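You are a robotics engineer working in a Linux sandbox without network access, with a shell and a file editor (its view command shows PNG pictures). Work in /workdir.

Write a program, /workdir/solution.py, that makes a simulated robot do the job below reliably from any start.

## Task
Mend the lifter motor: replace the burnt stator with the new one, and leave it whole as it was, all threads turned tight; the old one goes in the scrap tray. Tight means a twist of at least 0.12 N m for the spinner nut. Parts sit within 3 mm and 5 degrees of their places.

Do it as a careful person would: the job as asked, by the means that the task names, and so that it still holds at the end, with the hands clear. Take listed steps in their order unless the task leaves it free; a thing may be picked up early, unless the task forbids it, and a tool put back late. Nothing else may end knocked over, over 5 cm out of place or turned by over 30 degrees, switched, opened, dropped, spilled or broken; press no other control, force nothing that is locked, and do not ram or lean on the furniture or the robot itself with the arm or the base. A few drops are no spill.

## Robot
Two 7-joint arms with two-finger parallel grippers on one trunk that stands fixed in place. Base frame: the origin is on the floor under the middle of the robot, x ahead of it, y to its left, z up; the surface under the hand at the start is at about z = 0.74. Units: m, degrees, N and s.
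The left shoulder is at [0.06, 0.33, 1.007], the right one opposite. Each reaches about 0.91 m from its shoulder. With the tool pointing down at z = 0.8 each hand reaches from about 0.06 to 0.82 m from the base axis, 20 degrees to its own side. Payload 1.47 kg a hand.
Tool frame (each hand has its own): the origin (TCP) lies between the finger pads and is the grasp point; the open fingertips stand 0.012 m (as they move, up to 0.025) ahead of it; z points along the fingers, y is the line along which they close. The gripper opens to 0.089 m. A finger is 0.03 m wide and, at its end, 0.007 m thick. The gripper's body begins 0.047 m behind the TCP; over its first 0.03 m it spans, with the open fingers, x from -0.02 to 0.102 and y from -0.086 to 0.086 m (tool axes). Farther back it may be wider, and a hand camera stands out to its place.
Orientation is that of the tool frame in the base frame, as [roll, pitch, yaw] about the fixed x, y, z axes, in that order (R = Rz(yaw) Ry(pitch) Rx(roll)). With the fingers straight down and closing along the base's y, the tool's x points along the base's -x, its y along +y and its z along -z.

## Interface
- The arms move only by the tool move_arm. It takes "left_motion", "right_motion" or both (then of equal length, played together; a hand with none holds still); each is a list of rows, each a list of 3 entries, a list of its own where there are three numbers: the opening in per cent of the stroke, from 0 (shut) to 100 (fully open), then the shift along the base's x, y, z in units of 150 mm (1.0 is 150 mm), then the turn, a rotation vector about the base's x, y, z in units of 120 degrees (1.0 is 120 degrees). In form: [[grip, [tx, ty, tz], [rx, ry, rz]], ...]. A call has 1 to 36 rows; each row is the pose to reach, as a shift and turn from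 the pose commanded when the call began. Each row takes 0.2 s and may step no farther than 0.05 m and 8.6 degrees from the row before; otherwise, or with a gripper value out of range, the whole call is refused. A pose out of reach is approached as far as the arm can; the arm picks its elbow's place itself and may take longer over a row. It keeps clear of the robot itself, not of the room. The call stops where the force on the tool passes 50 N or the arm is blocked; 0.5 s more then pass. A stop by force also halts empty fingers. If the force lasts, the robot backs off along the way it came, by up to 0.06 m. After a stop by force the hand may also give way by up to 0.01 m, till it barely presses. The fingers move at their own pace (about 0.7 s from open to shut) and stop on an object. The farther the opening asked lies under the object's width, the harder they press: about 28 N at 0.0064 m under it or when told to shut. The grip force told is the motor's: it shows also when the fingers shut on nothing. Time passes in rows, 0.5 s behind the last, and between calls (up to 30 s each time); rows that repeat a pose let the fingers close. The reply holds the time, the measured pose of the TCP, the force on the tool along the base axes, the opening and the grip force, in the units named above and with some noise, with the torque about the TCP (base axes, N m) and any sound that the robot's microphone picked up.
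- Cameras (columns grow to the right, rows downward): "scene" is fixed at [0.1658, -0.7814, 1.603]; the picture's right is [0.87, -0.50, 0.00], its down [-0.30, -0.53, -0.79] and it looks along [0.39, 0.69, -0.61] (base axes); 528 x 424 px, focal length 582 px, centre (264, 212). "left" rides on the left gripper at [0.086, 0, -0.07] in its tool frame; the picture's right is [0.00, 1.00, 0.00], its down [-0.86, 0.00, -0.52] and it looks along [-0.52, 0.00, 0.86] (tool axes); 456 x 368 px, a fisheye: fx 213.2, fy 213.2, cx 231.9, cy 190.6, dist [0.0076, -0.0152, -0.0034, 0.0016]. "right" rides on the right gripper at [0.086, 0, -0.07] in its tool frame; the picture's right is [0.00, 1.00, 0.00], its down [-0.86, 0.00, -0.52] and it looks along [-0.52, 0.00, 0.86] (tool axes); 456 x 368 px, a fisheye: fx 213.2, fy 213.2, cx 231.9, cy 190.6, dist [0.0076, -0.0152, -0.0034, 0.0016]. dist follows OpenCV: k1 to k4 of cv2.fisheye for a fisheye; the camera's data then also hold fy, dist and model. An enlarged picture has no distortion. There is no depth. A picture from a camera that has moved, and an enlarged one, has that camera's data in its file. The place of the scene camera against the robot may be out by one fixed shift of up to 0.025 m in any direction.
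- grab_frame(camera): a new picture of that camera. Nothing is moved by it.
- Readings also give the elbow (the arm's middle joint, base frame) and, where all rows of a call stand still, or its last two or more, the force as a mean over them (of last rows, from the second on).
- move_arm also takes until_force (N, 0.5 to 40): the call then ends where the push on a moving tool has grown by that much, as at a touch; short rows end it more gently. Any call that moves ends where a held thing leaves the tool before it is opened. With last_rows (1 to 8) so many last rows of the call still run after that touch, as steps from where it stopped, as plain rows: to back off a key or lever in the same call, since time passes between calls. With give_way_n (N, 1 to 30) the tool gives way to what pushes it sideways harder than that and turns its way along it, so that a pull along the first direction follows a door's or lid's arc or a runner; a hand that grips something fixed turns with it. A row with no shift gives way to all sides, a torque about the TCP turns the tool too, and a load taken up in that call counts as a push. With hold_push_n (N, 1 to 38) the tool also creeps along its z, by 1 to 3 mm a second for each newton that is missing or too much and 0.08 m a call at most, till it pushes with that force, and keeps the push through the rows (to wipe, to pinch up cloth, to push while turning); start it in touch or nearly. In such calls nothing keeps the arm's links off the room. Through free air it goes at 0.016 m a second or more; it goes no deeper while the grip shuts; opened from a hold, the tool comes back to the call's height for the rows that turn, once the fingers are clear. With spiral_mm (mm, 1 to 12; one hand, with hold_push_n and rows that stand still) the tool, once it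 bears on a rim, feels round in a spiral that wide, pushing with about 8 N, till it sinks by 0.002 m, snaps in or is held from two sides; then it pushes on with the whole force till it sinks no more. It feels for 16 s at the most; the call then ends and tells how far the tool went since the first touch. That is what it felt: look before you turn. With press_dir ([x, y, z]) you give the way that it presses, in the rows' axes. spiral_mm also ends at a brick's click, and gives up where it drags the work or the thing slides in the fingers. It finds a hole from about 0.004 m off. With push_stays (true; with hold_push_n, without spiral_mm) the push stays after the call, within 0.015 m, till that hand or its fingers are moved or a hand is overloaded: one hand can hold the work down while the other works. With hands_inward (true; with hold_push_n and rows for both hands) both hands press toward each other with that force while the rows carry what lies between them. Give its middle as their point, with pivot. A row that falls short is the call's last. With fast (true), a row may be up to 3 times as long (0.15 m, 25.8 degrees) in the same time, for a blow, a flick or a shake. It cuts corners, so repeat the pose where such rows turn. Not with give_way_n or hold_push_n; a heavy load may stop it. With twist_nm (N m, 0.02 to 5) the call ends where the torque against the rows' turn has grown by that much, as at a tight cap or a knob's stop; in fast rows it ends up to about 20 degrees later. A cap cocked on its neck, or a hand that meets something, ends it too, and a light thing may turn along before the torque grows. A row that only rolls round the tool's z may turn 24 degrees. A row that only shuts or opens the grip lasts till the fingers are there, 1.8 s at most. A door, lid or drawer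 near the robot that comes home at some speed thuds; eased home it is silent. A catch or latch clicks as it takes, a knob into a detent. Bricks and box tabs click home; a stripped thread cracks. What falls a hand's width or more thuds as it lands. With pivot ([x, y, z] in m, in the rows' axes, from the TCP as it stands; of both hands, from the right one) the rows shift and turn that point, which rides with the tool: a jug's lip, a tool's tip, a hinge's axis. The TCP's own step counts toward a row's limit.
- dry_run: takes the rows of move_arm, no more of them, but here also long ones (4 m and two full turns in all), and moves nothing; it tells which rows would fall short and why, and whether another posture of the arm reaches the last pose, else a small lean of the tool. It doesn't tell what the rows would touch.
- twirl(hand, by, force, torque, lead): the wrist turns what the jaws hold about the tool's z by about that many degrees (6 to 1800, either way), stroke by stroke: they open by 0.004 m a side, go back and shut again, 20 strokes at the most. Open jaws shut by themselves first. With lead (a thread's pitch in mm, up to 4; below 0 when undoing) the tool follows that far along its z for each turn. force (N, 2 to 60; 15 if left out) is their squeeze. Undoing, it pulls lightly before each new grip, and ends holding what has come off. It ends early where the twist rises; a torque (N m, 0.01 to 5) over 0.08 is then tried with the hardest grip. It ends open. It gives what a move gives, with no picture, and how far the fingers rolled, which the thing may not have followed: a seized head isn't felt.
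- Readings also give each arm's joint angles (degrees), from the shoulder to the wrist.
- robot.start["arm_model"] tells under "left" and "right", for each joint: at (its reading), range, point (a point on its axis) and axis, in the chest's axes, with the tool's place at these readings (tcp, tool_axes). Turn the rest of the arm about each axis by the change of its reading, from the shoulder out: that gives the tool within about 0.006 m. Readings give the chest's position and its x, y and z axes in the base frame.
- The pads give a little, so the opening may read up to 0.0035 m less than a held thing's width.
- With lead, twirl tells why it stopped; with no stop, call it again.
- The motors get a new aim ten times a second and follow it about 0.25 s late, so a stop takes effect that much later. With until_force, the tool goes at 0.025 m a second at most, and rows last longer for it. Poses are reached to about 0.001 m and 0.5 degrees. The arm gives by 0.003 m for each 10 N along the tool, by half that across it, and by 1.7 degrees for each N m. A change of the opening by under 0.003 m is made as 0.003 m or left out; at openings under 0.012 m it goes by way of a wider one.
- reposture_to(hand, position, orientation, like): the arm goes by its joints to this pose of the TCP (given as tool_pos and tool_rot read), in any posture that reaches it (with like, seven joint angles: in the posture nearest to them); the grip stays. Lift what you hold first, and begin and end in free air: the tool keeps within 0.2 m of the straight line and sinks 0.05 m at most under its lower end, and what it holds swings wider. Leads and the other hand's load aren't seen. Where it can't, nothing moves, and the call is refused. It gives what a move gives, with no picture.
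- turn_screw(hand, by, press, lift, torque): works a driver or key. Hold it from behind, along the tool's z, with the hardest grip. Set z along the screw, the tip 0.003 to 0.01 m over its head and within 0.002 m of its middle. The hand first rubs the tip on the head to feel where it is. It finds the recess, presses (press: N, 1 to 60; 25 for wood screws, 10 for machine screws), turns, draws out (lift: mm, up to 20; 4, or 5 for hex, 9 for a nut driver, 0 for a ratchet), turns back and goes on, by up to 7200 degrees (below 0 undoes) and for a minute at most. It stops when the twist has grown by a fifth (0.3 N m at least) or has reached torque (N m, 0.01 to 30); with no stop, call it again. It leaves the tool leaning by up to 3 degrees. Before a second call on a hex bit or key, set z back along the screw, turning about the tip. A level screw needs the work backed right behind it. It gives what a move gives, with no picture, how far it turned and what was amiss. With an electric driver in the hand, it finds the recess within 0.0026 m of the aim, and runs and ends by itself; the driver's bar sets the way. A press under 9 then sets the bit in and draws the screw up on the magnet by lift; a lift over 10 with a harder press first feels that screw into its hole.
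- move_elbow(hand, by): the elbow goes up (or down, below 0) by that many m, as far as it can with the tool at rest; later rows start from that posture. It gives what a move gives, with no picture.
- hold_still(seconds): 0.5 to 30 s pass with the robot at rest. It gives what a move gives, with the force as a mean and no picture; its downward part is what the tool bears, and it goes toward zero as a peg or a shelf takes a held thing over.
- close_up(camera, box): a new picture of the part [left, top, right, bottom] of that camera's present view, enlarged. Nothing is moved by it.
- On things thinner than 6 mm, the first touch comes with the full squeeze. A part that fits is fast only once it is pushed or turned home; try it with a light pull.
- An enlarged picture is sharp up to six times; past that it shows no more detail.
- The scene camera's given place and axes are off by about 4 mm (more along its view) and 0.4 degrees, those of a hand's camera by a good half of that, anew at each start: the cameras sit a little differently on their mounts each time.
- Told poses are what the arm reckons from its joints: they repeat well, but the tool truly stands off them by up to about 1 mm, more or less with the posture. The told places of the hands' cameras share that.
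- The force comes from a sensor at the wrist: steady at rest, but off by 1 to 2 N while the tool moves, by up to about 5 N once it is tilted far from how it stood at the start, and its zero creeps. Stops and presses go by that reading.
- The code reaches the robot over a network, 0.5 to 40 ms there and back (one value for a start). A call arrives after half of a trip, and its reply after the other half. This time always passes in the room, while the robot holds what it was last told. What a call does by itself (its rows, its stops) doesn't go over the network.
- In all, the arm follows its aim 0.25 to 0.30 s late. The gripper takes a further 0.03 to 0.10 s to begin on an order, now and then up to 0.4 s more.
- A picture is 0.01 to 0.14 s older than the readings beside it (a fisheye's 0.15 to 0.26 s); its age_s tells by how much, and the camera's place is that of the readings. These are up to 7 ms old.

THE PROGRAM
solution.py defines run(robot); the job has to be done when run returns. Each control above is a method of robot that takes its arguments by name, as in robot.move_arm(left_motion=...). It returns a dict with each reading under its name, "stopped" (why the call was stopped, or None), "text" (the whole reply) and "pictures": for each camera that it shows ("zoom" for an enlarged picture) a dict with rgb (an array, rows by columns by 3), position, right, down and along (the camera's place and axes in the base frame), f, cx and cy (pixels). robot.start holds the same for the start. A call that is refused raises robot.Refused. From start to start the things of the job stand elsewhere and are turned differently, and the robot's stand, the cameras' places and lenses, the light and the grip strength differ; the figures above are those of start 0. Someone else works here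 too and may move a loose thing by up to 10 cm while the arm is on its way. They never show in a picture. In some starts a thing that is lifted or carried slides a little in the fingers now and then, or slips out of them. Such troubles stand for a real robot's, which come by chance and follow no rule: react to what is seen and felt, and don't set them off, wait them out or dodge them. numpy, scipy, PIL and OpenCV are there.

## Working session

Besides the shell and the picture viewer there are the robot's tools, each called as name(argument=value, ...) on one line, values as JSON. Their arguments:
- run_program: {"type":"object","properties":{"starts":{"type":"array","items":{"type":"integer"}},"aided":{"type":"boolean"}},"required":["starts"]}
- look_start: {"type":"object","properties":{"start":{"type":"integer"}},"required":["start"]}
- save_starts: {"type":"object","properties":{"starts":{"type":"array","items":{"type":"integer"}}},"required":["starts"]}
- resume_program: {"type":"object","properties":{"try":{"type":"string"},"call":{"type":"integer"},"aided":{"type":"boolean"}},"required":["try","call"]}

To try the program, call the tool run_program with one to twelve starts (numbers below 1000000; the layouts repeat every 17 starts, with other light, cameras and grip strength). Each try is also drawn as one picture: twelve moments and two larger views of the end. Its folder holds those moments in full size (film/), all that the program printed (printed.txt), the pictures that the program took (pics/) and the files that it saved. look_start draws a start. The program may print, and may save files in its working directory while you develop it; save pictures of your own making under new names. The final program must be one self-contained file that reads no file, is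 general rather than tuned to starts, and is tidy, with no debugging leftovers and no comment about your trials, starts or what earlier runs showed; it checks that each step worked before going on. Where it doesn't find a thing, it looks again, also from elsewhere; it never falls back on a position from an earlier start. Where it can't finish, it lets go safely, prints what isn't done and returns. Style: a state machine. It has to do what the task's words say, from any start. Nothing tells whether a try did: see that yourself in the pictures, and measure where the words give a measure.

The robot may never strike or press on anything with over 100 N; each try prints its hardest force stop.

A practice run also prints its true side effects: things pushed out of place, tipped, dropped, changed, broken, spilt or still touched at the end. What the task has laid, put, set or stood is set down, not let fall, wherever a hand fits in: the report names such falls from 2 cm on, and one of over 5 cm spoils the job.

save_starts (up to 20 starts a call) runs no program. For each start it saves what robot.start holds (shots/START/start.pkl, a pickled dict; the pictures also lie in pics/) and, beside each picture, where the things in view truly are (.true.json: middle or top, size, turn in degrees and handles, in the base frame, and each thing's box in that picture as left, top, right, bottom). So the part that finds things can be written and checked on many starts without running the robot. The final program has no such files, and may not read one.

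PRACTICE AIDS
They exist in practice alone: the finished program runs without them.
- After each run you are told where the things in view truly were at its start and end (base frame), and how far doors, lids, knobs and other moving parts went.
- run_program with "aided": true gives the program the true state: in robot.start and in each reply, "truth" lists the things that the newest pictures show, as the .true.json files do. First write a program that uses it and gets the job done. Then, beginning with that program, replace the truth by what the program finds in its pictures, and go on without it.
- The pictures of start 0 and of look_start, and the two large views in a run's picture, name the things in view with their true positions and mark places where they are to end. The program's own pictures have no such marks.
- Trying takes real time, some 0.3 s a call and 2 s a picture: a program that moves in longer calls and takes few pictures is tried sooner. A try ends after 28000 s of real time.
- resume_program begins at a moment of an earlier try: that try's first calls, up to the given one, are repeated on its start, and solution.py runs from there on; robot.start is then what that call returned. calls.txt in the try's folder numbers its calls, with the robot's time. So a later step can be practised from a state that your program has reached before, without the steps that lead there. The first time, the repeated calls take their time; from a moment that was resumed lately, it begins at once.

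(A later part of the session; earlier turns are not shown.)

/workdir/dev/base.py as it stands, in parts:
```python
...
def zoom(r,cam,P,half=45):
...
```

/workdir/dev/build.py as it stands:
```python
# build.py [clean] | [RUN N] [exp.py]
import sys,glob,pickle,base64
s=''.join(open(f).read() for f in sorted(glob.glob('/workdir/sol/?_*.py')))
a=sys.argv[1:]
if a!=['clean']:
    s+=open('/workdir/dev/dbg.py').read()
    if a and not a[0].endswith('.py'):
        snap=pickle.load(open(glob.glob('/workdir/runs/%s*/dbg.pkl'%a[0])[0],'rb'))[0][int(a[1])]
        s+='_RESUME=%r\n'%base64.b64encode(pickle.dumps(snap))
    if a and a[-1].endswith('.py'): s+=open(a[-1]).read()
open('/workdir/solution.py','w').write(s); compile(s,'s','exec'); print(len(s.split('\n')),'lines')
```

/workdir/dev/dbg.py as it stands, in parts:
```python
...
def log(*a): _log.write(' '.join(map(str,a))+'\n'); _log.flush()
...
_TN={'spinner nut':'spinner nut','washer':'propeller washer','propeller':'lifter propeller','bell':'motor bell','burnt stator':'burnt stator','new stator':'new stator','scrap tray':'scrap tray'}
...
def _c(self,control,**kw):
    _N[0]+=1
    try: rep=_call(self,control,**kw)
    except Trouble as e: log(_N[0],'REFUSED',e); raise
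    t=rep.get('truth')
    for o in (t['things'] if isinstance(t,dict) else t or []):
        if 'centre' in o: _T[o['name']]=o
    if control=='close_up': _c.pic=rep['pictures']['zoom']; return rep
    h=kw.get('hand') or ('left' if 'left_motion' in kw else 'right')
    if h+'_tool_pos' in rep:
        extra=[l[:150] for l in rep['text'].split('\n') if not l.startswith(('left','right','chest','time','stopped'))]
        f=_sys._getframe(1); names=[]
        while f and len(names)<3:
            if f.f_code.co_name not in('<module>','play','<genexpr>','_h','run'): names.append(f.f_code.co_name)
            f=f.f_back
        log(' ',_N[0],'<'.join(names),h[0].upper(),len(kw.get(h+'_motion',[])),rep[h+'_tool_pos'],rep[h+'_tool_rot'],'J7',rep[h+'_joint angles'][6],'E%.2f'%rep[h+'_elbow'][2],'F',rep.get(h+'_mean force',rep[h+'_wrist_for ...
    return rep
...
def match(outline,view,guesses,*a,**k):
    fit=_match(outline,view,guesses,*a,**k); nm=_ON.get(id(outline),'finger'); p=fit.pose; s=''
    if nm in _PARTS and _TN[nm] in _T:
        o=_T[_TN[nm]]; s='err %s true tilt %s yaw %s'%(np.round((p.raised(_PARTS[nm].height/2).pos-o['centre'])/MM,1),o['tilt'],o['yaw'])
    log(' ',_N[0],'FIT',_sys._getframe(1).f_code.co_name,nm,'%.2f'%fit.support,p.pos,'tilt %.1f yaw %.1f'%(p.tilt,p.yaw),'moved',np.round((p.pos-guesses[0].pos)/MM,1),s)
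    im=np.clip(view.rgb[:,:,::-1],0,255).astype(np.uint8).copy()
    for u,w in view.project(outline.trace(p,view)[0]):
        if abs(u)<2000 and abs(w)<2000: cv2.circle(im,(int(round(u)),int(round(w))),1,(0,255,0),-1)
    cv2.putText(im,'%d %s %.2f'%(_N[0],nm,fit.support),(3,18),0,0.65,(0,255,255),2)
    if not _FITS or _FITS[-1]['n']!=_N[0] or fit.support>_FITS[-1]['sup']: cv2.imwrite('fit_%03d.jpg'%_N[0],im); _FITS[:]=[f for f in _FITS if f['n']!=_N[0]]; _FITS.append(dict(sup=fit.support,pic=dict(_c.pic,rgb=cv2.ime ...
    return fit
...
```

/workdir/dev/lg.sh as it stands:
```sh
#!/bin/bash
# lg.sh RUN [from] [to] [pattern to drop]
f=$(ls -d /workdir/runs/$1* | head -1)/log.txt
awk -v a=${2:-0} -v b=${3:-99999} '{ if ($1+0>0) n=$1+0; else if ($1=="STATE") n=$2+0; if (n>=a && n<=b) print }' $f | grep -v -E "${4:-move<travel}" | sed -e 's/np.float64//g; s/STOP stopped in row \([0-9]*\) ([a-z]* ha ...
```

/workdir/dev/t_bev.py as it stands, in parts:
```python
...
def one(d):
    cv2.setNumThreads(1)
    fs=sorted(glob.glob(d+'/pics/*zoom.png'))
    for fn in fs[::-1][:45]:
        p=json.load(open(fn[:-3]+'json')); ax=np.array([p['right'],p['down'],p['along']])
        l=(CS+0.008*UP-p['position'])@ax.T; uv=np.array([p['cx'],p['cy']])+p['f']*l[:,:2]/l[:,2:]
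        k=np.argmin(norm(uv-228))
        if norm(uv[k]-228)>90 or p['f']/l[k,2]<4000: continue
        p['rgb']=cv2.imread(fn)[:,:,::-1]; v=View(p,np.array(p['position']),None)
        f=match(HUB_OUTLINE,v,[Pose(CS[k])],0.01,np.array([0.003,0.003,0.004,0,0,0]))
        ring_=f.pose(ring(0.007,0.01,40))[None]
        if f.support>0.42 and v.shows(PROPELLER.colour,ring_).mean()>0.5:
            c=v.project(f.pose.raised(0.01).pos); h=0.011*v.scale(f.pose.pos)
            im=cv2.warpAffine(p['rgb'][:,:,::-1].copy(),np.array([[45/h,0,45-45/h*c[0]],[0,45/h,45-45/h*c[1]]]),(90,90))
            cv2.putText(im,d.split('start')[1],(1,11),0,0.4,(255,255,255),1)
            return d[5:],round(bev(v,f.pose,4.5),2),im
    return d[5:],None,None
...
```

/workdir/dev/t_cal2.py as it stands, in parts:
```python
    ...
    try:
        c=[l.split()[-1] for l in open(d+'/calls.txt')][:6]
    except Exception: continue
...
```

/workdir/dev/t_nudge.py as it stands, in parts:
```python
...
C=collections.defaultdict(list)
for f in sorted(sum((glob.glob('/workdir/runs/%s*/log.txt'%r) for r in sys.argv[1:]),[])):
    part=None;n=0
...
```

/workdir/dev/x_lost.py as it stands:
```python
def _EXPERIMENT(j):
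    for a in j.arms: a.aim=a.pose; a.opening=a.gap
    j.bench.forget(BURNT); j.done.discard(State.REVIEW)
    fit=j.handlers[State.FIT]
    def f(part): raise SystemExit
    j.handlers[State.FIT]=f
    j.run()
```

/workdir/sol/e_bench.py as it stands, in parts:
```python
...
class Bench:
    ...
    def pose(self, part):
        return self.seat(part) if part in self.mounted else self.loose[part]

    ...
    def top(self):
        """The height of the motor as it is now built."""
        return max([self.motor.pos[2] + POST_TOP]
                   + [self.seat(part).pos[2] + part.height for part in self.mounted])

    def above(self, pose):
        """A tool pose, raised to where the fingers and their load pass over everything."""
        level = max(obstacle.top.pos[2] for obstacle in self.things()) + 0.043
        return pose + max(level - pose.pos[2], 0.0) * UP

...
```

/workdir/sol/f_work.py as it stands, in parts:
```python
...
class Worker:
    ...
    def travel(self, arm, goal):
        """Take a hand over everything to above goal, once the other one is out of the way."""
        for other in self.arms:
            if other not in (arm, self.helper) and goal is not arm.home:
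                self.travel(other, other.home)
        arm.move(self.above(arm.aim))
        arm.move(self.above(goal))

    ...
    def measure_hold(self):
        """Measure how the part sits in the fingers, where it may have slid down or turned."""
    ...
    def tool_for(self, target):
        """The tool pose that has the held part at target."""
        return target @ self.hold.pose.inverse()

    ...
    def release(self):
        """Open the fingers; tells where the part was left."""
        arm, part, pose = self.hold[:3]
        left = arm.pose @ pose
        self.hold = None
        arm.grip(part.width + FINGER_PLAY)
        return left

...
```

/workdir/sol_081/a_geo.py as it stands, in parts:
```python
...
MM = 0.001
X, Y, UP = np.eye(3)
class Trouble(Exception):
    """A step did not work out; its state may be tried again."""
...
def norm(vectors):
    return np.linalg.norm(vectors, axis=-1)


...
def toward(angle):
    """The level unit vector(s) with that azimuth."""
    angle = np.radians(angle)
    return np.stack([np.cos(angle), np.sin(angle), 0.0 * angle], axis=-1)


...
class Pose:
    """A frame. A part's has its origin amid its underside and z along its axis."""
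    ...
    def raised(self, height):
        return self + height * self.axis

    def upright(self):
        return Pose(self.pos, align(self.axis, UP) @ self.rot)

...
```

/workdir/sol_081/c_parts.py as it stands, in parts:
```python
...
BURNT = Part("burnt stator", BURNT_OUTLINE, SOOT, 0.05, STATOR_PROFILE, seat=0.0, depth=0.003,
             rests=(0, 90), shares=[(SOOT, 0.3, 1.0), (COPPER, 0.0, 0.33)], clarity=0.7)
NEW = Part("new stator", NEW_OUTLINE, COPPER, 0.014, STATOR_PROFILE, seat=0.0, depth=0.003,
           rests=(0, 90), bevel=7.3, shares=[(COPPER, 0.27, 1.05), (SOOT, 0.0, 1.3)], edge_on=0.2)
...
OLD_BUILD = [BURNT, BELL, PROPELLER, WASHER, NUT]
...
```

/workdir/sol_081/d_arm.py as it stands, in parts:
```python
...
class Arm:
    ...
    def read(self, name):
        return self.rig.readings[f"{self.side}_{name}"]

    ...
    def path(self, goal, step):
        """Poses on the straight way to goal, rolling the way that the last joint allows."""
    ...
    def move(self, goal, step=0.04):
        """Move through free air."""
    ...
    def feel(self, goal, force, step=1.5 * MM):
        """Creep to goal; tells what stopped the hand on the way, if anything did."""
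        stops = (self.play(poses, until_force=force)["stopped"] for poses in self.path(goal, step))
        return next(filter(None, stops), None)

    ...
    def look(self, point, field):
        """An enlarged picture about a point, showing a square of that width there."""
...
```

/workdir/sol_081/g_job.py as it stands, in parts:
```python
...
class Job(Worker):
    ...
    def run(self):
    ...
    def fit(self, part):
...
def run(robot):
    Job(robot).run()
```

```bash
cd /workdir && W=170 dev/lg.sh 084_start6319 0 9999 'move<|feel<|grip<|BEVEL|true tilt 0 yaw' | grep -v "FIT <genexpr> burnt stator 0\.[0-4]" | head -60
```

```text
 state 124 REVIEW burnt stator t 396.5
 129 FIT <genexpr> bell 0.03 [0.7015 0.1541 0.7532] tilt 1.5 yaw -20.1 moved [-8.3 -6. 0.2] err [73.2 81. 8.2] tt 123 yaw 89.0
 129 FIT <genexpr> bell 0.04 [0.686 0.1473 0.7598] tilt 18.9 yaw 0.1 moved [-23.9 -16.7 0.2] err [63.2 78.4 13.6] tt 123 yaw 89.0
 129 FIT <genexpr> bell 0.06 [0.6973 0.1546 0.7643] tilt 37.9 yaw 20.5 moved [-12.6 -12.9 -1.1] err [54.5 78.5 14.5] tt 123 yaw 89.0
 129 FIT <genexpr> bell 0.09 [0.7265 0.1635 0.7754] tilt 94.8 yaw 17.9 moved [16.7 -9. 0.1] err [ 98.3 113.5 5.5] tt 123 yaw 89.0
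 129 FIT <genexpr> bell 0.08 [0.6967 0.1542 0.7796] tilt 120.7 yaw 19.1 moved [-13.1 -16.5 -0.4] err [48.2 78. -0.1] tt 123 yaw 89.0
 133 FIT <genexpr> bell 0.27 [0.6379 0.0782 0.7523] tilt 0.8 yaw 77.8 moved [-4.7 2.6 -0.7] err [9. 4.9 7.3] tt 123 yaw 89.0
 133 FIT <genexpr> bell 0.30 [0.6413 0.0759 0.7617] tilt 16.3 yaw 75.0 moved [-1.4 -3.5 2.1] err [14.7 8.8 15.7] tt 123 yaw 89.0
 133 FIT <genexpr> bell 0.29 [0.64 0.0736 0.7624] tilt 36.8 yaw 114.9 moved [-2.6 -9.3 -3. ] err [15.3 13.7 12.8] tt 123 yaw 89.0
 133 FIT <genexpr> bell 0.44 [0.6367 0.0759 0.7768] tilt 91.4 yaw 91.3 moved [ -5.9 -12.1 1.4] err [28.5 12.8 8.2] tt 123 yaw 89.0
 133 FIT <genexpr> bell 0.81 [0.6467 0.0802 0.7799] tilt 123.2 yaw 133.6 moved [ 4. -5.9 -0.1] err [-0.3 0.2 -0.7] tt 123 yaw 89.0
 135 FIT <genexpr> bell 0.14 [0.6306 0.1368 0.7552] tilt 1.3 yaw -0.7 moved [-9.3 6.9 2.2] err [ 1.1 63.7 10.2] tt 123 yaw 89.0
 135 FIT <genexpr> bell 0.18 [0.644 0.1102 0.7559] tilt 18.2 yaw -1.9 moved [ 4.1 -23.5 -3.6] err [12.8 44.1 9.8] tt 123 yaw 89.0
 135 FIT <genexpr> bell 0.19 [0.6455 0.1056 0.7649] tilt 33.8 yaw -21.2 moved [ 5.5 -31.6 -0.5] err [13.8 45.1 16.1] tt 123 yaw 89.0
 135 FIT <genexpr> bell 0.18 [0.6274 0.141 0.7793] tilt 95.0 yaw -21.1 moved [-12.5 -1.3 3.9] err [ 5.8 46.3 9.2] tt 123 yaw 89.0
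 135 FIT <genexpr> bell 0.26 [0.6441 0.0954 0.7804] tilt 121.8 yaw 0.7 moved [ 4.2 -45.1 0.4] err [15. 41.9 0.2] tt 123 yaw 89.0
 135 FIT <genexpr> bell 0.18 [0.6355 0.1169 0.7676] tilt 2.1 yaw -24.2 moved [ -4.5 -13. 6.5] err [ 7.3 44.1 22.5] tt 123 yaw 89.0
 135 FIT <genexpr> bell 0.17 [0.6265 0.1402 0.7667] tilt 16.9 yaw 2.5 moved [-13.4 6.5 -0.8] err [ 1.5 61.8 20.7] tt 123 yaw 89.0
 135 FIT <genexpr> bell 0.17 [0.6514 0.1019 0.7707] tilt 39.2 yaw 22.3 moved [ 11.5 -35.3 -2.7] err [17. 42.4 20.6] tt 123 yaw 89.0
 135 FIT <genexpr> bell 0.17 [0.6571 0.0952 0.7814] tilt 97.3 yaw -23.6 moved [ 17.2 -47.1 -2. ] err [21.6 44.1 10.5] tt 123 yaw 89.0
 135 FIT <genexpr> bell 0.23 [0.6573 0.1 0.7858] tilt 122.1 yaw 23.4 moved [ 17.4 -40.5 -2.1] err [20.9 45.1 5.6] tt 123 yaw 89.0
 135 FIT <genexpr> bell 0.14 [0.6401 0.1103 0.7687] tilt 3.5 yaw 4.1 moved [ 0.2 -19.6 -0.4] err [12.5 37.1 23.6] tt 123 yaw 89.0
 135 FIT <genexpr> bell 0.22 [0.6341 0.1128 0.7756] tilt 17.6 yaw -22.3 moved [ -5.8 -21. 0. ] err [ 8.3 46. 29.5] tt 123 yaw 89.0
 135 FIT <genexpr> bell 0.19 [0.6305 0.1126 0.7774] tilt 36.0 yaw -19.8 moved [ -9.4 -24.7 -4. ] err [13. 46.6 28.1] tt 123 yaw 89.0
 135 FIT <genexpr> bell 0.21 [0.6595 0.0984 0.7923] tilt 96.2 yaw -22.6 moved [ 19.6 -43.9 0.9] err [16.6 43.6 21.8] tt 123 yaw 89.0
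 135 FIT <genexpr> bell 0.17 [0.654 0.0926 0.793 ] tilt 120.1 yaw 18.4 moved [ 14.1 -47.9 -2.9] err [18.6 38.4 13.5] tt 123 yaw 89.0
 135 FIT <genexpr> bell 0.22 [0.6357 0.1167 0.7747] tilt 2.2 yaw -21.3 moved [ -4.2 -13.2 -2.4] err [ 7.5 44. 29.7] tt 123 yaw 89.0
 135 FIT <genexpr> bell 0.21 [0.6332 0.1135 0.7789] tilt 16.8 yaw -27.5 moved [ -6.7 -20.3 -4.7] err [ 6.6 46.6 32.9] tt 123 yaw 89.0
 135 FIT <genexpr> bell 0.16 [0.641 0.1058 0.791 ] tilt 36.7 yaw 18.5 moved [ 1.1 -31.4 1.6] err [17. 45.6 41.5] tt 123 yaw 89.0
 135 FIT <genexpr> bell 0.19 [0.6595 0.0984 0.7989] tilt 92.6 yaw -22.9 moved [ 19.6 -44. -0.5] err [16.7 43.7 29.8] tt 123 yaw 89.0
 135 FIT <genexpr> bell 0.22 [0.6473 0.097 0.8038] tilt 125.5 yaw 20.9 moved [ 7.4 -43.5 -0.2] err [11.7 41.5 22.5] tt 123 yaw 89.0
 135 FIT <genexpr> bell 0.15 [0.6491 0.1087 0.7803] tilt 2.4 yaw -19.0 moved [ 9.2 -21.2 -4.7] err [19.3 35.1 35.3] tt 123 yaw 89.0
 135 FIT <genexpr> bell 0.18 [0.6473 0.1121 0.7847] tilt 19.9 yaw 19.1 moved [ 7.3 -21.6 -6.9] err [15.9 46.6 38.3] tt 123 yaw 89.0
 135 FIT <genexpr> bell 0.16 [0.6401 0.1076 0.798 ] tilt 33.7 yaw 18.4 moved [ 0.2 -29.6 0.6] err [15.3 46.7 49.2] tt 123 yaw 89.0
 135 FIT <genexpr> bell 0.19 [0.6612 0.1001 0.804 ] tilt 91.4 yaw -2.1 moved [ 21.3 -42.3 -3.4] err [18. 45.2 35.5] tt 123 yaw 89.0
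 135 FIT <genexpr> bell 0.21 [0.655 0.0934 0.8116] tilt 124.7 yaw -20.6 moved [ 15. -47.1 -0.4] err [19.6 38.2 30.5] tt 123 yaw 89.0
 135 FIT <genexpr> bell 0.13 [0.6364 0.1143 0.7916] tilt 1.4 yaw 17.6 moved [ -3.5 -15.6 -1.4] err [ 8. 41.3 46.6] tt 123 yaw 89.0
 135 FIT <genexpr> bell 0.14 [0.6339 0.1201 0.8023] tilt 17.5 yaw 18.4 moved [ -6. -13.7 2.7] err [ 8.6 41.2 56.2] tt 123 yaw 89.0
 135 FIT <genexpr> bell 0.16 [0.6465 0.1034 0.802 ] tilt 36.7 yaw 0.8 moved [ 6.6 -33.8 -3.4] err [13.3 43.5 52.5] tt 123 yaw 89.0
 135 FIT <genexpr> bell 0.21 [0.6461 0.1147 0.8143] tilt 99.3 yaw 1.3 moved [ 6.2 -27.6 -1. ] err [-5.2 37.3 42.6] tt 123 yaw 89.0
 135 FIT <genexpr> bell 0.19 [0.6522 0.0971 0.8183] tilt 122.1 yaw 20.6 moved [ 12.3 -43.4 -1.7] err [10.6 38.9 38.1] tt 123 yaw 89.0
 141 FIT <genexpr> bell 0.27 [0.639 0.077 0.7504] tilt 2.2 yaw 114.8 moved [-1.3 -7.2 -2.6] err [9.7 4.9 5.4] tt 123 yaw 89.0
 141 FIT <genexpr> bell 0.29 [0.6408 0.0787 0.7626] tilt 14.5 yaw 92.0 moved [ 0.6 -9.4 3.1] err [17.5 4.9 16.9] tt 123 yaw 89.0
 141 FIT <genexpr> bell 0.27 [0.6335 0.0743 0.7626] tilt 39.1 yaw 133.3 moved [ -6.7 -17.3 -2.8] err [17.3 8.2 12.4] tt 123 yaw 89.0
 141 FIT <genexpr> bell 0.40 [0.6372 0.0761 0.7753] tilt 92.1 yaw 128.7 moved [ -3.1 -20.6 -0.1] err [29.1 12.6 6.4] tt 123 yaw 89.0
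 141 FIT <genexpr> bell 0.78 [0.6471 0.0804 0.7798] tilt 123.1 yaw 122.7 moved [ 6.9 -14.5 -0.1] err [ 0.2 0.2 -0.7] tt 123 yaw 89.0
 143 FIT <genexpr> bell 0.22 [0.6406 0.0767 0.7498] tilt 0.2 yaw 147.8 moved [ 5.2 10.7 -3.2] err [11.7 3.8 4.8] tt 123 yaw 89.0
 143 FIT <genexpr> bell 0.31 [0.6429 0.0765 0.7595] tilt 16.0 yaw -174.3 moved [ 7.5 6.6 -0. ] err [15.1 9.7 13.6] tt 123 yaw 89.0
 143 FIT <genexpr> bell 0.26 [0.6419 0.0751 0.7656] tilt 34.0 yaw 143.7 moved [6.5 1.7 0.2] err [17.1 14.2 16.7] tt 123 yaw 89.0
 143 FIT <genexpr> bell 0.36 [0.6366 0.0758 0.7748] tilt 88.3 yaw 140.1 moved [ 1.2 -2.7 -0.6] err [28.2 13. 7.5] tt 123 yaw 89.0
 143 FIT <genexpr> bell 0.77 [0.6471 0.0804 0.7797] tilt 122.8 yaw 162.7 moved [11.7 3.8 -0.2] err [ 0.2 0.3 -0.7] tt 123 yaw 89.0
 155 FIT <genexpr> bell 0.12 [0.6475 0.2822 0.7542] tilt 1.5 yaw -162.8 moved [ 8.5 -13.9 1.1] err [ 19. 209.5 9.2] tt 123 yaw 89.0
 155 FIT <genexpr> bell 0.12 [0.6244 0.2996 0.7584] tilt 20.0 yaw -159.8 moved [-14.5 -0.3 -1.2] err [ 3.1 225.1 12. ] tt 123 yaw 89.0
 155 FIT <genexpr> bell 0.13 [0.6539 0.3137 0.7642] tilt 35.8 yaw 157.9 moved [15. 10.3 -1.2] err [ 15.7 230.9 14.9] tt 123 yaw 89.0
 155 FIT <genexpr> bell 0.33 [0.6149 0.2874 0.7751] tilt 96.2 yaw 160.6 moved [-24. -21.2 -0.3] err [ 8.4 218.5 4.6] tt 123 yaw 89.0
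 155 FIT <genexpr> bell 0.19 [0.6446 0.3241 0.7785] tilt 120.7 yaw -178.4 moved [ 5.6 17.5 -1.4] err [ 15.9 231.4 -1.2] tt 123 yaw 89.0
 FOUND bell [0.6468 0.0803 0.78 ] tilt 122 0.27*/0.27*/0.27/0.33 was [ 63. 80. -26.] err [-0.4 0.1 -0.1] tt 123
 163 SEAT burnt stator True mounted 0.71 rise 0.4 yaw -0.0 true [0.778, 0.792]
 FOUND burnt stator [0.6399 0.1299 0.7771] tilt 0 0.27*/0.27*/0.27/0.33 was None err [-1.1 -0.1 -0.9] tt 0
STATE 163 SCRAP burnt stator t 466.6
```

```bash
cd /workdir && cat > dev/zooms.py <<'EOF'
# zooms.py RUN from to [step]: montage of a try's close-ups, by call number
import glob,sys,os,cv2,numpy as np
d=glob.glob('runs/%s*'%sys.argv[1])[0]; a,b=map(int,sys.argv[2:4])
calls=[int(l.split()[0]) for l in open(d+'/calls.txt') if 'close_up' in l]
P=dict(zip(calls,sorted(glob.glob(d+'/pics/*zoom.png'),key=lambda f:int(os.path.basename(f).split('_')[0]))))
ims=[]
for c in [c for c in calls if a<=c<=b][:32]:
    im=cv2.resize(cv2.imread(P[c]),(150,150),interpolation=cv2.INTER_AREA); cv2.putText(im,str(c),(2,14),0,0.5,(0,255,255),2); ims.append(im)
ims+=[0*ims[0]]*(-len(ims)%8)
cv2.imwrite('m.png',np.vstack([np.hstack(ims[i:i+8]) for i in range(0,len(ims),8)]))
EOF
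python dev/zooms.py 082_start6319 185 290
python - <<'EOF'
s=open('/workdir/dev/dbg.py').read()
s=s.replace("""    log(' ',_N[0],'FIT',""","""    if not _FITS or _FITS[-1]['n']!=_N[0] or fit.support>_FITS[-1]['sup']: log(' ',_N[0],'FIT',""")
open('/workdir/dev/dbg.py','w').write(s)
s=open('/workdir/dev/lg.sh').read()
s=s.replace("""| grep -v -E""","""| awk '{ if ($2=="FIT") { if (p!="" && k!=$1) print p; p=$0; k=$1 } else { if (p!="") print p; p=""; print } } END { if (p!="") print p }' | grep -v -E""")
open('/workdir/dev/lg.sh','w').write(s)
EOF
```

```text
(no output)
```

View /workdir/m.png

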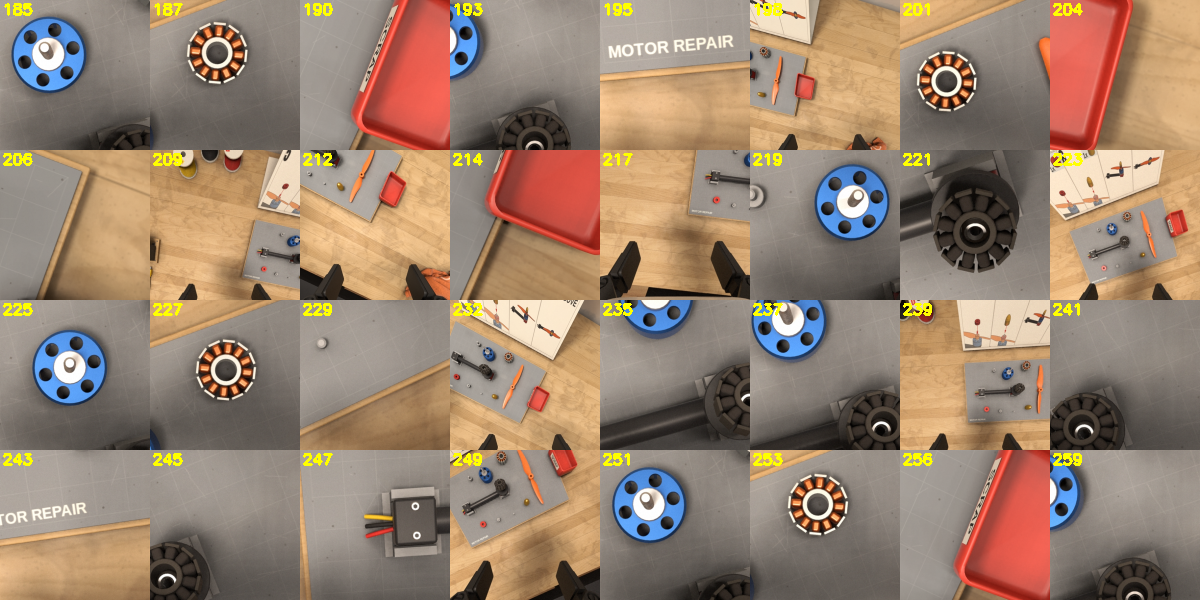

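```bash
cd /workdir && python dev/zooms.py 082_start6319 100 162
```

```text
(no output)
```

View /workdir/m.png

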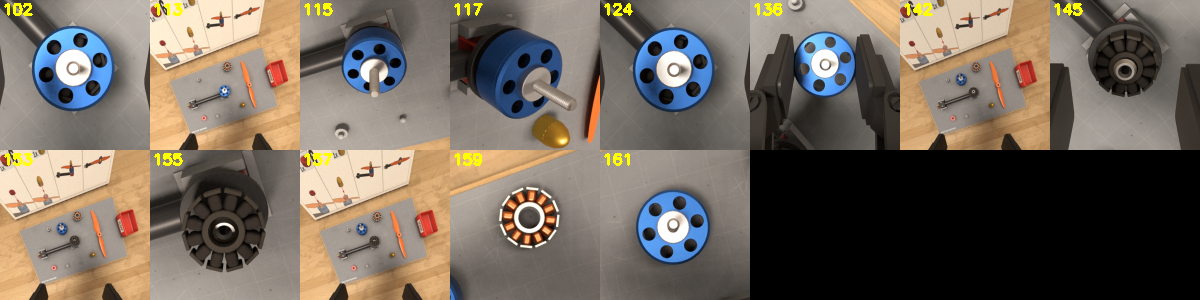

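```bash
cd /workdir && sed -i 's/def f(part): raise SystemExit/def f(part): j.done.clear(); j.attempts[State.SURVEY,BELL]=99/' dev/x_lost.py && python dev/build.py 083_start6319 124 dev/x_lost.py
```

```text
2068 lines
```

resume_program(try="082_start6319", call=151, aided=true)

```text
start 6319: the program ran to its end; ended at 508 s after 39 calls; force stops 0; side effects: none; picture: runs/085_start6319/film.png
truly, at the start (base frame, m): new stator middle [0.737, 0.085, 0.761], turned 35.0 degrees; lifter propeller middle [0.64, 0.13, 0.808], turned -90.0 degrees; propeller washer middle [0.64, 0.13, 0.816], turned -90.0 degrees; motor bell middle [0.64, 0.13, 0.804], turned -90.0 degrees; spinner nut middle [0.64, 0.13, 0.832], turned -90.0 degrees; burnt stator middle [0.64, 0.13, 0.785], turned -90.0 degrees; scrap tray top [0.644, -0.098, 0.754], turned -176.0 degrees; motor boom middle [0.64, 0.195, 0.774], turned -90.0 degrees; scrap tray middle [0.644, -0.1, 0.761], turned -176.0 degrees; motor repair board middle [0.64, 0.13, 0.755], turned -90.0 degrees; orange crew t-shirt middle [0.398, -0.45, 0.77], its own corners (two of the hem, then the upper outer ends) [[0.321, -0.429, 0.742], [0.387, -0.479, 0.745], [0.386, -0.536, 0.741], [0.343, -0.361, 0.741]], the middle of its top edge [0.497, -0.475, 0.749], 18% lying open; motor repair leaflet middle [0.918, 0.13, 0.873], turned -89.0 degrees
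truly, at the end (base frame, m): new stator middle [0.738, 0.085, 0.761], turned 35.0 degrees; lifter propeller middle [0.641, 0.02, 0.759], turned 1.0 degrees; propeller washer middle [0.571, 0.25, 0.757], turned -68.0 degrees; motor bell middle [0.711, 0.16, 0.777], turned -90.0 degrees; spinner nut middle [0.57, 0.071, 0.766], turned -64.0 degrees; burnt stator middle [0.644, -0.1, 0.76], turned -41.0 degrees; scrap tray top [0.644, -0.099, 0.753], turned -177.0 degrees; orange crew t-shirt middle [0.398, -0.45, 0.77], its own corners (two of the hem, then the upper outer ends) [[0.321, -0.429, 0.742], [0.387, -0.479, 0.745], [0.386, -0.536, 0.741], [0.343, -0.361, 0.741]], the middle of its top edge [0.497, -0.475, 0.749], 18% lying open; motor boom middle [0.641, 0.196, 0.774], turned -90.0 degrees; motor repair board middle [0.641, 0.13, 0.755], turned -90.0 degrees; scrap tray middle [0.644, -0.101, 0.761], turned -177.0 degrees
Not done: could not find the motor, nor do what follows.
```

```bash
cd /workdir && W=170 dev/lg.sh 085_start6319 0 9999 'move<|grip<|BEVEL' | head -50
```

```text
 state 124 REVIEW burnt stator t 438.8
 129 SEAT burnt stator False not 0.23 rise -0.7 yaw 0.0 true [0.74, 0.754]
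 133 FIT <genexpr> burnt stator 0.61 [0.7412 0.081 0.7546] tilt 20.5 yaw 123.9 moved [ 8.6 -5.7 -2.1] err [209.7 284.9 14.1] tt 0 yaw -118.0
 135 FIT <genexpr> burnt stator 0.50 [0.7117 0.1599 0.7895] tilt 16.4 yaw 33.2 moved [ 0.7 -3.8 -7.2] err [180.2 363.2 49.2] tt 0 yaw -118.0
 137 FIT <genexpr> burnt stator 0.40 [0.5772 0.0719 0.7802] tilt 91.1 yaw 31.1 moved [ 10.1 -13.3 1.8] err [ 47.5 280.8 33. ] tt 0 yaw -118.0
 139 FIT <genexpr> burnt stator 0.43 [0.6453 0.1247 0.7764] tilt 89.3 yaw 1.9 moved [ 5.4 -12.1 -2. ] err [121.5 323.4 29.5] tt 0 yaw -118.0
 144 FIT <genexpr> burnt stator 0.92 [ 0.5298 -0.2021 0.74 ] tilt 2.2 yaw 90.1 moved [-0.1 -3.1 -2.7] err [-0. 0.1 0. ] tt 0 yaw -118.0
 FOUND burnt stator [ 0.5301 -0.2018 0.7391] tilt 0 0.91*/0.91*/0.93/0.92 was None err [ 0.1 0.2 -0.9] tt 0
 PLAN burnt stator (0.2, 'right', 'head', 17, 'lean', 0, 'off', 0, 'turn', 0.0)
STATE 144 SCRAP burnt stator t 469.7
 PLAN burnt stator (18.9, 'right', 'head', 17, 'lean', 0, 'off', 0, 'turn', -15.0)
 146 FIT <genexpr> burnt stator 0.89 [ 0.5306 -0.2019 0.7398] tilt 0.1 yaw 92.1 moved [ 0.5 -0.1 0.7] err [ 0.6 0.1 -0.2] tt 0 yaw -118.0
 147 feel<lower<reach R 15 [0.5304, -0.2019, 0.797] [-179.8, -0.1, 17.0] J7 2.3 E1.27 F [0.29, 0.36, 0.32] g 0.0453 {'uf': 6} 
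 148 FIT <genexpr> burnt stator 0.90 [ 0.5305 -0.2019 0.7396] tilt 0.3 yaw 92.0 moved [0.2 0.1 0.4] err [ 0.5 0.1 -0.4] tt 0 yaw -118.0
 149 feel<reach<take R 15 [0.5306, -0.2019, 0.7663] [-179.8, -0.1, 17.0] J7 3.3 E1.26 F [0.45, 0.36, 0.24] g 0.0453 {'uf': 4} 
 153 FIT <genexpr> scrap tray 0.65 [ 0.6438 -0.0973 0.749 ] tilt 13.1 yaw -176.9 moved [ 0.5 -0.1 -0.7] err [-0.3 1. -0.3] tt 15 yaw -177.0
 155 feel<lower<set_down R 14 [0.6434, -0.1046, 0.8016] [178.8, -13.0, 93.3] J7 -72.0 E1.20 F [0.58, 0.26, -0.16] g 0.0335 {'uf': 6} 
 156 FIT measure_hold burnt stator 0.83 [ 0.6435 -0.0984 0.7735] tilt 12.8 yaw 168.2 moved [-0.1 -0.2 -1.4] err [-0.6 0. -0.7] tt 13 yaw -41.0
 HOLD burnt stator True 0.66/0.83* 0.83*/0.83 shift [-0.2 -0.2 1.2] turn 0.0 err [-0.6 0. -0.4] tt 13
 157 feel<set_down<scrap R 24 [0.644, -0.1044, 0.7812] [178.8, -13.0, 93.3] J7 -72.0 E1.19 F [0.6, 0.1, 0.4] g 0.0335 {'uf': 3} STOP stopped in row 16 (right hand): the f
 state 159 REVIEW new stator t 499.5
 PLAN new stator (11.0, 'left', 'head', -40, 'lean', 15, 'off', -6, 'turn', 0.0)
PRINT Not done: could not find the motor, nor do what follows.
END 163 507.9
```

```bash
cd /workdir && cat > dev/x_perch.py <<'EOF'
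def print(*a): log('PRINT',*a); ('spoiled' in str(a[0])) or _bi.print(str(a[0])[:130])
def _EXPERIMENT(j):
    rng=np.random.default_rng(int(abs(j.arms[0].pose.pos[0])*1e5)); left=Counter({p:2 for p in OLD_BUILD+[NEW]}); left[BURNT]=left[NEW]=3
    def spoil():
        arm,part=j.hold[:2]; left[part]-=1; b=j.bench
        j.measure_hold()
        seat=Pose(b.seat(part).pos,(arm.aim@j.hold.pose).upright().rot); off=rng.uniform(1.5,4.5 if part.width<0.03 else 6)*MM*toward(rng.uniform(0,360))
        goal=j.tool_for(seat)+off+(b.top()-seat.pos[2]+0.004)*UP
        j.travel(arm,goal); arm.feel(goal,3,step=0.003); j.release(); arm.move(j.above(arm.aim)); arm.look(seat.pos,0.2)
        o=_T[_TN[part.name]]; log('SPOIL',part.name,'off %.1f'%(norm(off)/MM),'lies at',np.round((o['centre']-seat.raised(part.height/2).pos)/MM),'tilt',o['tilt'])
        j.attempts.clear(); raise Trouble('spoiled')
    so=j.slide_on; sb=j.stand_back
    def slide_on():
        if left[j.hold.part]>0: spoil()
        so()
    def stand_back(*a):
        if j.hold.part is BURNT and left[BURNT]>0: spoil()
        sb(*a)
    j.slide_on=slide_on; j.stand_back=stand_back
    j.run()
EOF
python dev/build.py dev/x_perch.py
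```

```text
2080 lines
```

run_program(starts=[0,2,4,12], aided=true)

```text
start 0: the program ran to its end; ended at 3201 s after 1696 calls; force stops 0; side effects: none; picture: runs/086_start0/film.png
truly, at the start (base frame, m): new stator middle [0.596, -0.175, 0.761], turned 148.0 degrees; lifter propeller middle [0.64, 0.03, 0.808], turned -90.0 degrees; propeller washer middle [0.64, 0.03, 0.816], turned -90.0 degrees; motor bell middle [0.64, 0.03, 0.804], turned -90.0 degrees; spinner nut middle [0.64, 0.03, 0.832], turned -90.0 degrees; scrap tray top [0.704, -0.086, 0.758], turned 122.0 degrees; motor boom middle [0.64, 0.096, 0.774], turned -90.0 degrees; motor repair board middle [0.64, 0.03, 0.755], turned -90.0 degrees
truly, at the end (base frame, m): new stator middle [0.596, -0.175, 0.761], turned 148.0 degrees; lifter propeller middle [0.691, 0.09, 0.759], turned -89.0 degrees; propeller washer middle [0.551, -0.079, 0.757], turned -112.0 degrees; motor bell middle [0.552, 0.18, 0.777], turned -75.0 degrees; spinner nut middle [0.571, -0.019, 0.766], turned 29.0 degrees; burnt stator middle [0.646, 0.027, 0.795], turned -103.0 degrees; scrap tray top [0.704, -0.086, 0.758], turned 122.0 degrees; orange crew t-shirt middle [0.399, -0.55, 0.77], its own corners (two of the hem, then the upper outer ends) [[0.321, -0.529, 0.742], [0.387, -0.579, 0.745], [0.386, -0.636, 0.741], [0.343, -0.461, 0.741]], the middle of its top edge [0.497, -0.575, 0.749], 18% lying open; motor boom middle [0.641, 0.095, 0.774], turned -90.0 degrees; video plug middle [0.453, 0.658, 0.746], turned 90.0 degrees; scrap tray middle [0.704, -0.086, 0.766], turned 122.0 degrees; motor repair board middle [0.64, 0.03, 0.755], turned -90.0 degrees
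Setback while trying to find the burnt stator: the burnt stator is nowhere to be seen.
Setback while trying to find the burnt stator: the burnt stator is nowhere to be seen.
Setback while trying to find the burnt stator: the burnt stator is nowhere to be seen.
Setback while trying to find the burnt stator: the burnt stator is nowhere to be seen.
Setback while trying to find the burnt stator: the burnt stator is nowhere to be seen.
Setback while trying to find the burnt stator: the burnt stator is nowhere to be seen.
Setback while trying to find the burnt stator: the burnt stator is nowhere to be seen.
Setback while trying to find the burnt stator: the burnt stator is nowhere to be seen.
Not done: could not find the burnt stator, nor do what follows.

start 2: the program ran to its end; ended at 2805 s after 1440 calls; force stops 0; side effects: none; picture: runs/086_start2/film.png
truly, at the start (base frame, m): new stator middle [0.689, -0.028, 0.761], turned -99.0 degrees; lifter propeller middle [0.69, 0.08, 0.808], turned -90.0 degrees; propeller washer middle [0.69, 0.08, 0.816], turned -90.0 degrees; motor bell middle [0.69, 0.08, 0.804], turned -90.0 degrees; spinner nut middle [0.69, 0.08, 0.832], turned -90.0 degrees; scrap tray top [0.784, 0.0, 0.758], turned -147.0 degrees; motor boom middle [0.69, 0.146, 0.774], turned -90.0 degrees; motor repair board middle [0.69, 0.08, 0.755], turned -90.0 degrees
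truly, at the end (base frame, m): new stator middle [0.689, -0.028, 0.761], turned -99.0 degrees; lifter propeller middle [0.651, 0.03, 0.759], turned -88.0 degrees; propeller washer middle [0.6, -0.05, 0.757], turned -97.0 degrees; motor bell middle [0.601, 0.23, 0.777], turned -75.0 degrees; spinner nut middle [0.61, 0.01, 0.766], turned -32.0 degrees; burnt stator middle [0.699, 0.076, 0.795], turned -133.0 degrees; scrap tray top [0.784, 0.0, 0.758], turned -147.0 degrees; orange crew t-shirt middle [0.449, -0.5, 0.77], its own corners (two of the hem, then the upper outer ends) [[0.371, -0.479, 0.742], [0.437, -0.529, 0.745], [0.436, -0.586, 0.741], [0.393, -0.411, 0.741]], the middle of its top edge [0.547, -0.525, 0.749], 18% lying open; motor boom middle [0.69, 0.146, 0.774], turned -90.0 degrees; motor repair board middle [0.69, 0.08, 0.755], turned -90.0 degrees; video plug middle [0.503, 0.708, 0.746], turned 90.0 degrees
Setback while trying to find the burnt stator: the burnt stator is nowhere to be seen.
Setback while trying to find the burnt stator: the burnt stator is nowhere to be seen.
Setback while trying to find the burnt stator: the burnt stator is nowhere to be seen.
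Setback while trying to find the burnt stator: the burnt stator is nowhere to be seen.
Setback while trying to find the burnt stator: the burnt stator is nowhere to be seen.
Setback while trying to find the burnt stator: the burnt stator is nowhere to be seen.
Setback while trying to find the burnt stator: the burnt stator is nowhere to be seen.
Setback while trying to find the burnt stator: the burnt stator is nowhere to be seen.
Not done: could not find the burnt stator, nor do what follows.

start 4: the program ran to its end; ended at 1111 s after 538 calls; force stops 0; side effects: none; picture: runs/086_start4/film.png
truly, at the start (base frame, m): new stator middle [0.72, -0.189, 0.756], turned 40.0 degrees; lifter propeller middle [0.64, 0.03, 0.808], turned -90.0 degrees; propeller washer middle [0.64, 0.03, 0.816], turned -90.0 degrees; motor bell middle [0.64, 0.03, 0.804], turned -90.0 degrees; spinner nut middle [0.64, 0.03, 0.832], turned -90.0 degrees; scrap tray top [0.735, -0.081, 0.758], turned -5.0 degrees; motor boom middle [0.64, 0.096, 0.774], turned -90.0 degrees; motor repair board middle [0.64, 0.03, 0.755], turned -90.0 degrees
truly, at the end (base frame, m): new stator middle [0.721, -0.189, 0.756], turned 39.0 degrees; lifter propeller middle [0.601, -0.079, 0.759], turned -89.0 degrees; propeller washer middle [0.551, -0.08, 0.757], turned -106.0 degrees; motor bell middle [0.55, 0.181, 0.777], turned -75.0 degrees; spinner nut middle [0.571, -0.02, 0.766], turned -66.0 degrees; burnt stator middle [0.735, -0.08, 0.765], turned -80.0 degrees; scrap tray top [0.735, -0.081, 0.758], turned -5.0 degrees; orange crew t-shirt middle [0.399, -0.55, 0.77], its own corners (two of the hem, then the upper outer ends) [[0.321, -0.529, 0.742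], [0.387, -0.579, 0.745], [0.386, -0.636, 0.741], [0.343, -0.461, 0.741]], the middle of its top edge [0.497, -0.575, 0.749], 18% lying open; motor boom middle [0.641, 0.096, 0.774], turned -90.0 degrees; video plug middle [0.453, 0.658, 0.746], turned 90.0 degrees; motor repair board middle [0.64, 0.03, 0.755], turned -90.0 degrees; scrap tray middle [0.735, -0.081, 0.766], turned -5.0 degrees
Setback while trying to fit the bell: the motor is not where it was.
Setback while trying to fit the bell: the motor is not where it was.
Setback while trying to fit the bell: the motor is not where it was.
Setback while trying to fit the bell: the motor is not where it was.
Setback while trying to fit the bell: the motor is not where it was.
Setback while trying to fit the bell: the motor is not where it was.
Setback while trying to fit the bell: the motor is not where it was.
Setback while trying to fit the bell: the motor is not where it was.
Not done: could not fit the bell, nor do what follows.

start 12: the program ran to its end; ended at 1443 s after 690 calls; force stops 0; side effects: none; picture: runs/086_start12/film.png
truly, at the start (base frame, m): new stator middle [0.737, 0.085, 0.761], turned 35.0 degrees; lifter propeller middle [0.64, 0.13, 0.808], turned -90.0 degrees; propeller washer middle [0.64, 0.13, 0.816], turned -90.0 degrees; motor bell middle [0.64, 0.13, 0.804], turned -90.0 degrees; spinner nut middle [0.64, 0.13, 0.832], turned -90.0 degrees; scrap tray top [0.644, -0.098, 0.754], turned -176.0 degrees; scrap tray middle [0.644, -0.1, 0.761], turned -176.0 degrees; motor repair board middle [0.64, 0.13, 0.755], turned -90.0 degrees
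truly, at the end (base frame, m): new stator middle [0.641, 0.131, 0.785], turned 33.0 degrees; lifter propeller middle [0.641, 0.13, 0.808], turned -89.0 degrees; propeller washer middle [0.641, 0.131, 0.816], turned -86.0 degrees; motor bell middle [0.641, 0.131, 0.804], turned -95.0 degrees; spinner nut middle [0.641, 0.131, 0.832], turned -91.0 degrees; burnt stator middle [0.644, -0.104, 0.759], turned 137.0 degrees; scrap tray top [0.644, -0.1, 0.753], turned -178.0 degrees; orange crew t-shirt middle [0.398, -0.45, 0.77], its own corners (two of the hem, then the upper outer ends) [[0.321, -0.429, 0.742], [0.387, -0.479, 0.745], [0.386, -0.536, 0.741], [0.343, -0.361, 0.741]], the middle of its top edge [0.497, -0.475, 0.749], 18% lying open; motor boom middle [0.641, 0.196, 0.774], turned -90.0 degrees; motor repair board middle [0.641, 0.13, 0.755], turned -90.0 degrees; scrap tray middle [0.644, -0.102, 0.761], turned -178.0 degrees
Setback while trying to lay the burnt stator in the scrap tray: the right arm fell short of its goal.
Setback while trying to stand the new stator up: the right arm fell short of its goal.
Setback while trying to stand the propeller up: the propeller is no longer where it was.
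The motor is mended, and the burnt stator lies in the scrap tray.
```

```bash
cd /workdir; for d in runs/086_*; do echo == $d; grep -E "SPOIL|FOUND|^STATE.*(MOVE|RIGHT|SHOVE|SEARCH)|PRINT" $d/log.txt | grep -v spoiled | sed -E 's/^ *FOUND ([a-z ]*) \[.*tilt ([0-9]+) .*err/  found \1 tilt \2 err/; s/ t [0-9.]+$//; s/  +/ /g' | cut -c1-110 | awk '/SPOIL/{printf "\n"} {printf "%s | ", $0}'; echo; done | cut -c1-420
```

```text
== runs/086_start0
 found new stator tilt 0 err [-0.1 -0.1 -0.3] tt 0 |  found scrap tray tilt 0 err [-0.2 0.1 -0. ] tt 0 | 
SPOIL burnt stator off 2.8 lies at [-2. -1. 10.] tilt 20 |  found burnt stator tilt 20 err [0.4 0.5 0.1] tt 20 | STATE 153 MOVE burnt stator | 
SPOIL burnt stator off 1.6 lies at [-0. 0. -0.] tilt 0 |  found burnt stator tilt 0 err [ 0.3 -0.2 0. ] tt 0 | 
SPOIL burnt stator off 4.0 lies at [ 6. -2. 11.] tilt 48 | STATE 295 SEARCH burnt stator | PRINT Setback while trying to find the burnt stator: the burnt stator is nowhere to be seen. | STATE 467 SEARCH burnt stator | PRINT Setback while trying to find the burnt stator: the burnt stator is nowhere to be seen. | STATE 642 SEARCH burnt stator | PRINT Setback while trying to find the burnt stator: the burnt stator is no
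== runs/086_start12
 found new stator tilt 0 err [ 1.6 0.9 -0.1] tt 0 |  found scrap tray tilt 13 err [-0.7 0.5 1.5] tt 15 | 
SPOIL burnt stator off 1.8 lies at [0. 0. 0.] tilt 0 |  found burnt stator tilt 0 err [-0.3 -0.1 -0.5] tt 0 | 
SPOIL burnt stator off 1.8 lies at [-0. 1. 11.] tilt 19 |  found burnt stator tilt 19 err [1.7 1.2 0.9] tt 19 | STATE 167 MOVE burnt stator | PRINT Setback while trying to lay the burnt stator in the scrap tray: the right arm fell short of its goal. | 
SPOIL new stator off 4.5 lies at [-7. -7. 10.] tilt 49 |  found new stator tilt 50 err [1.5 0.9 1.4] tt 49 | STATE 259 RIGHT new stator | PRINT Setback while trying to stand the new stator up: the right arm fell short of its goal. |  found new stator tilt 0 err [1.5 0.4 0.2] tt 0 | 
SPOIL new stator off 5.3 lies at [-3. 7. 11.] tilt 49 |  found propeller tilt 0 err [ 1.8 1.1 -0.7] tt 0 |  found new stator tilt 49 err [1.4 1.1 1.1] tt 49 | STATE 364 RIGHT new stator |  found new stator tilt 0 err [ 2. 1. -0.7] tt 0 | 
SPOIL new stator off 3.6 lies at [ 4. -6. 11.] tilt 48 |  found new stator tilt 48 err [1.2 0.8 1. ] tt 48 | STATE 417 RIGHT new stator |  found new stator tilt 0 err [ 1.2 1.3 -0.7] tt 0 | 
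SPOIL bell off 1.9 lies at [-2. -0. 1.] tilt 0 |  found bell tilt 0 err [ 1.7 0.3 -0.9] tt 0 | 
SPOIL propeller off 4.1 lies at [ 60. -3. -50.] tilt 1 |  found propeller tilt 0 err [2.1 0.8 0.7] tt 1 | 
SPOIL propeller off 3.0 lies at [-0. -5. 19.] tilt 47 |  found propeller tilt 180 err [1.5 0.7 0.8] tt 180 | STATE 552 RIGHT propeller | PRINT Setback while trying to stand the propeller up: the propeller is no longer where it was. |  found propeller tilt 180 err [1.6 1.2 0.8] tt 180 | STATE 569 RIGHT propeller |  found propeller tilt 0 err [1.5 1. 0.8] tt 0 | 
SPOIL washer off 2.0 lies at [-1. 0. -0.] tilt 0 |  found washer tilt 0 err [ 0.9 -0. 0.4] tt 0 | 
SPOIL spinner nut off 2.5 lies at [-1. -0. -1.] tilt 0 |  found spinner nut tilt 0 err [1.1 0.3 1.4] tt 0 | PRINT The motor is mended, and the burnt stator lies in the scrap tray. | 
== runs/086_start2
 found new stator tilt 0 err [ 0.2 0.6 -0.7] tt 0 |  found scrap tray tilt 0 err [-0.1 0.3 -0.5] tt 0 | 
SPOIL burnt stator off 4.3 lies at [-9. -2. 10.] tilt 49 |  found burnt stator tilt 49 err [ 0.4 -0.3 0.4] tt 49 | STATE 151 RIGHT burnt stator | 
SPOIL burnt stator off 5.8 lies at [-5. -8. 10.] tilt 49 |  found burnt stator tilt 49 err [ 0.1 -0.3 0.5] tt 49 | STATE 203 RIGHT burnt stator | 
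SPOIL burnt stator off 4.8 lies at [ 8. -4. 10.] tilt 48 | STATE 307 SEARCH burnt stator | PRINT Setback while trying to find the burnt stator: the burnt stator is nowhere to be seen. | STATE 449 SEARCH burnt stator | PRINT Setback while trying to find the burnt stator: the burnt stator is nowhere to be seen. | STATE 587 SEARCH burnt stator | PRINT Setback while trying to find the burnt stator: the burnt stator is no
== runs/086_start4
 found new stator tilt 37 err [-0.3 1.2 -1.5] tt 36 |  found scrap tray tilt 0 err [-0.8 1.6 -0.4] tt 0 |  found new stator tilt 36 err [-0.1 0.5 -2. ] tt 36 | 
SPOIL burnt stator off 3.5 lies at [-8. -1. 13.] tilt 48 |  found burnt stator tilt 48 err [ 0.2 -0.4 -0.5] tt 48 | STATE 212 RIGHT burnt stator | 
SPOIL burnt stator off 4.4 lies at [-6. -4. 12.] tilt 48 |  found burnt stator tilt 48 err [-0.4 0.1 0.5] tt 48 | STATE 262 RIGHT burnt stator | 
SPOIL burnt stator off 2.8 lies at [ 1. -1. 2.] tilt 0 |  found new stator tilt 0 err [-81.2 221.6 27.3] tt 36 |  found burnt stator tilt 20 err [ 0.9 -1.6 -1.1] tt 0 | PRINT Setback while trying to fit the bell: the motor is not where it was. | PRINT Setback while trying to fit the bell: the motor is not where it was. | PRINT Setback while trying to fit the bell: the motor is not where it was. | PRINT Setback while 
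```

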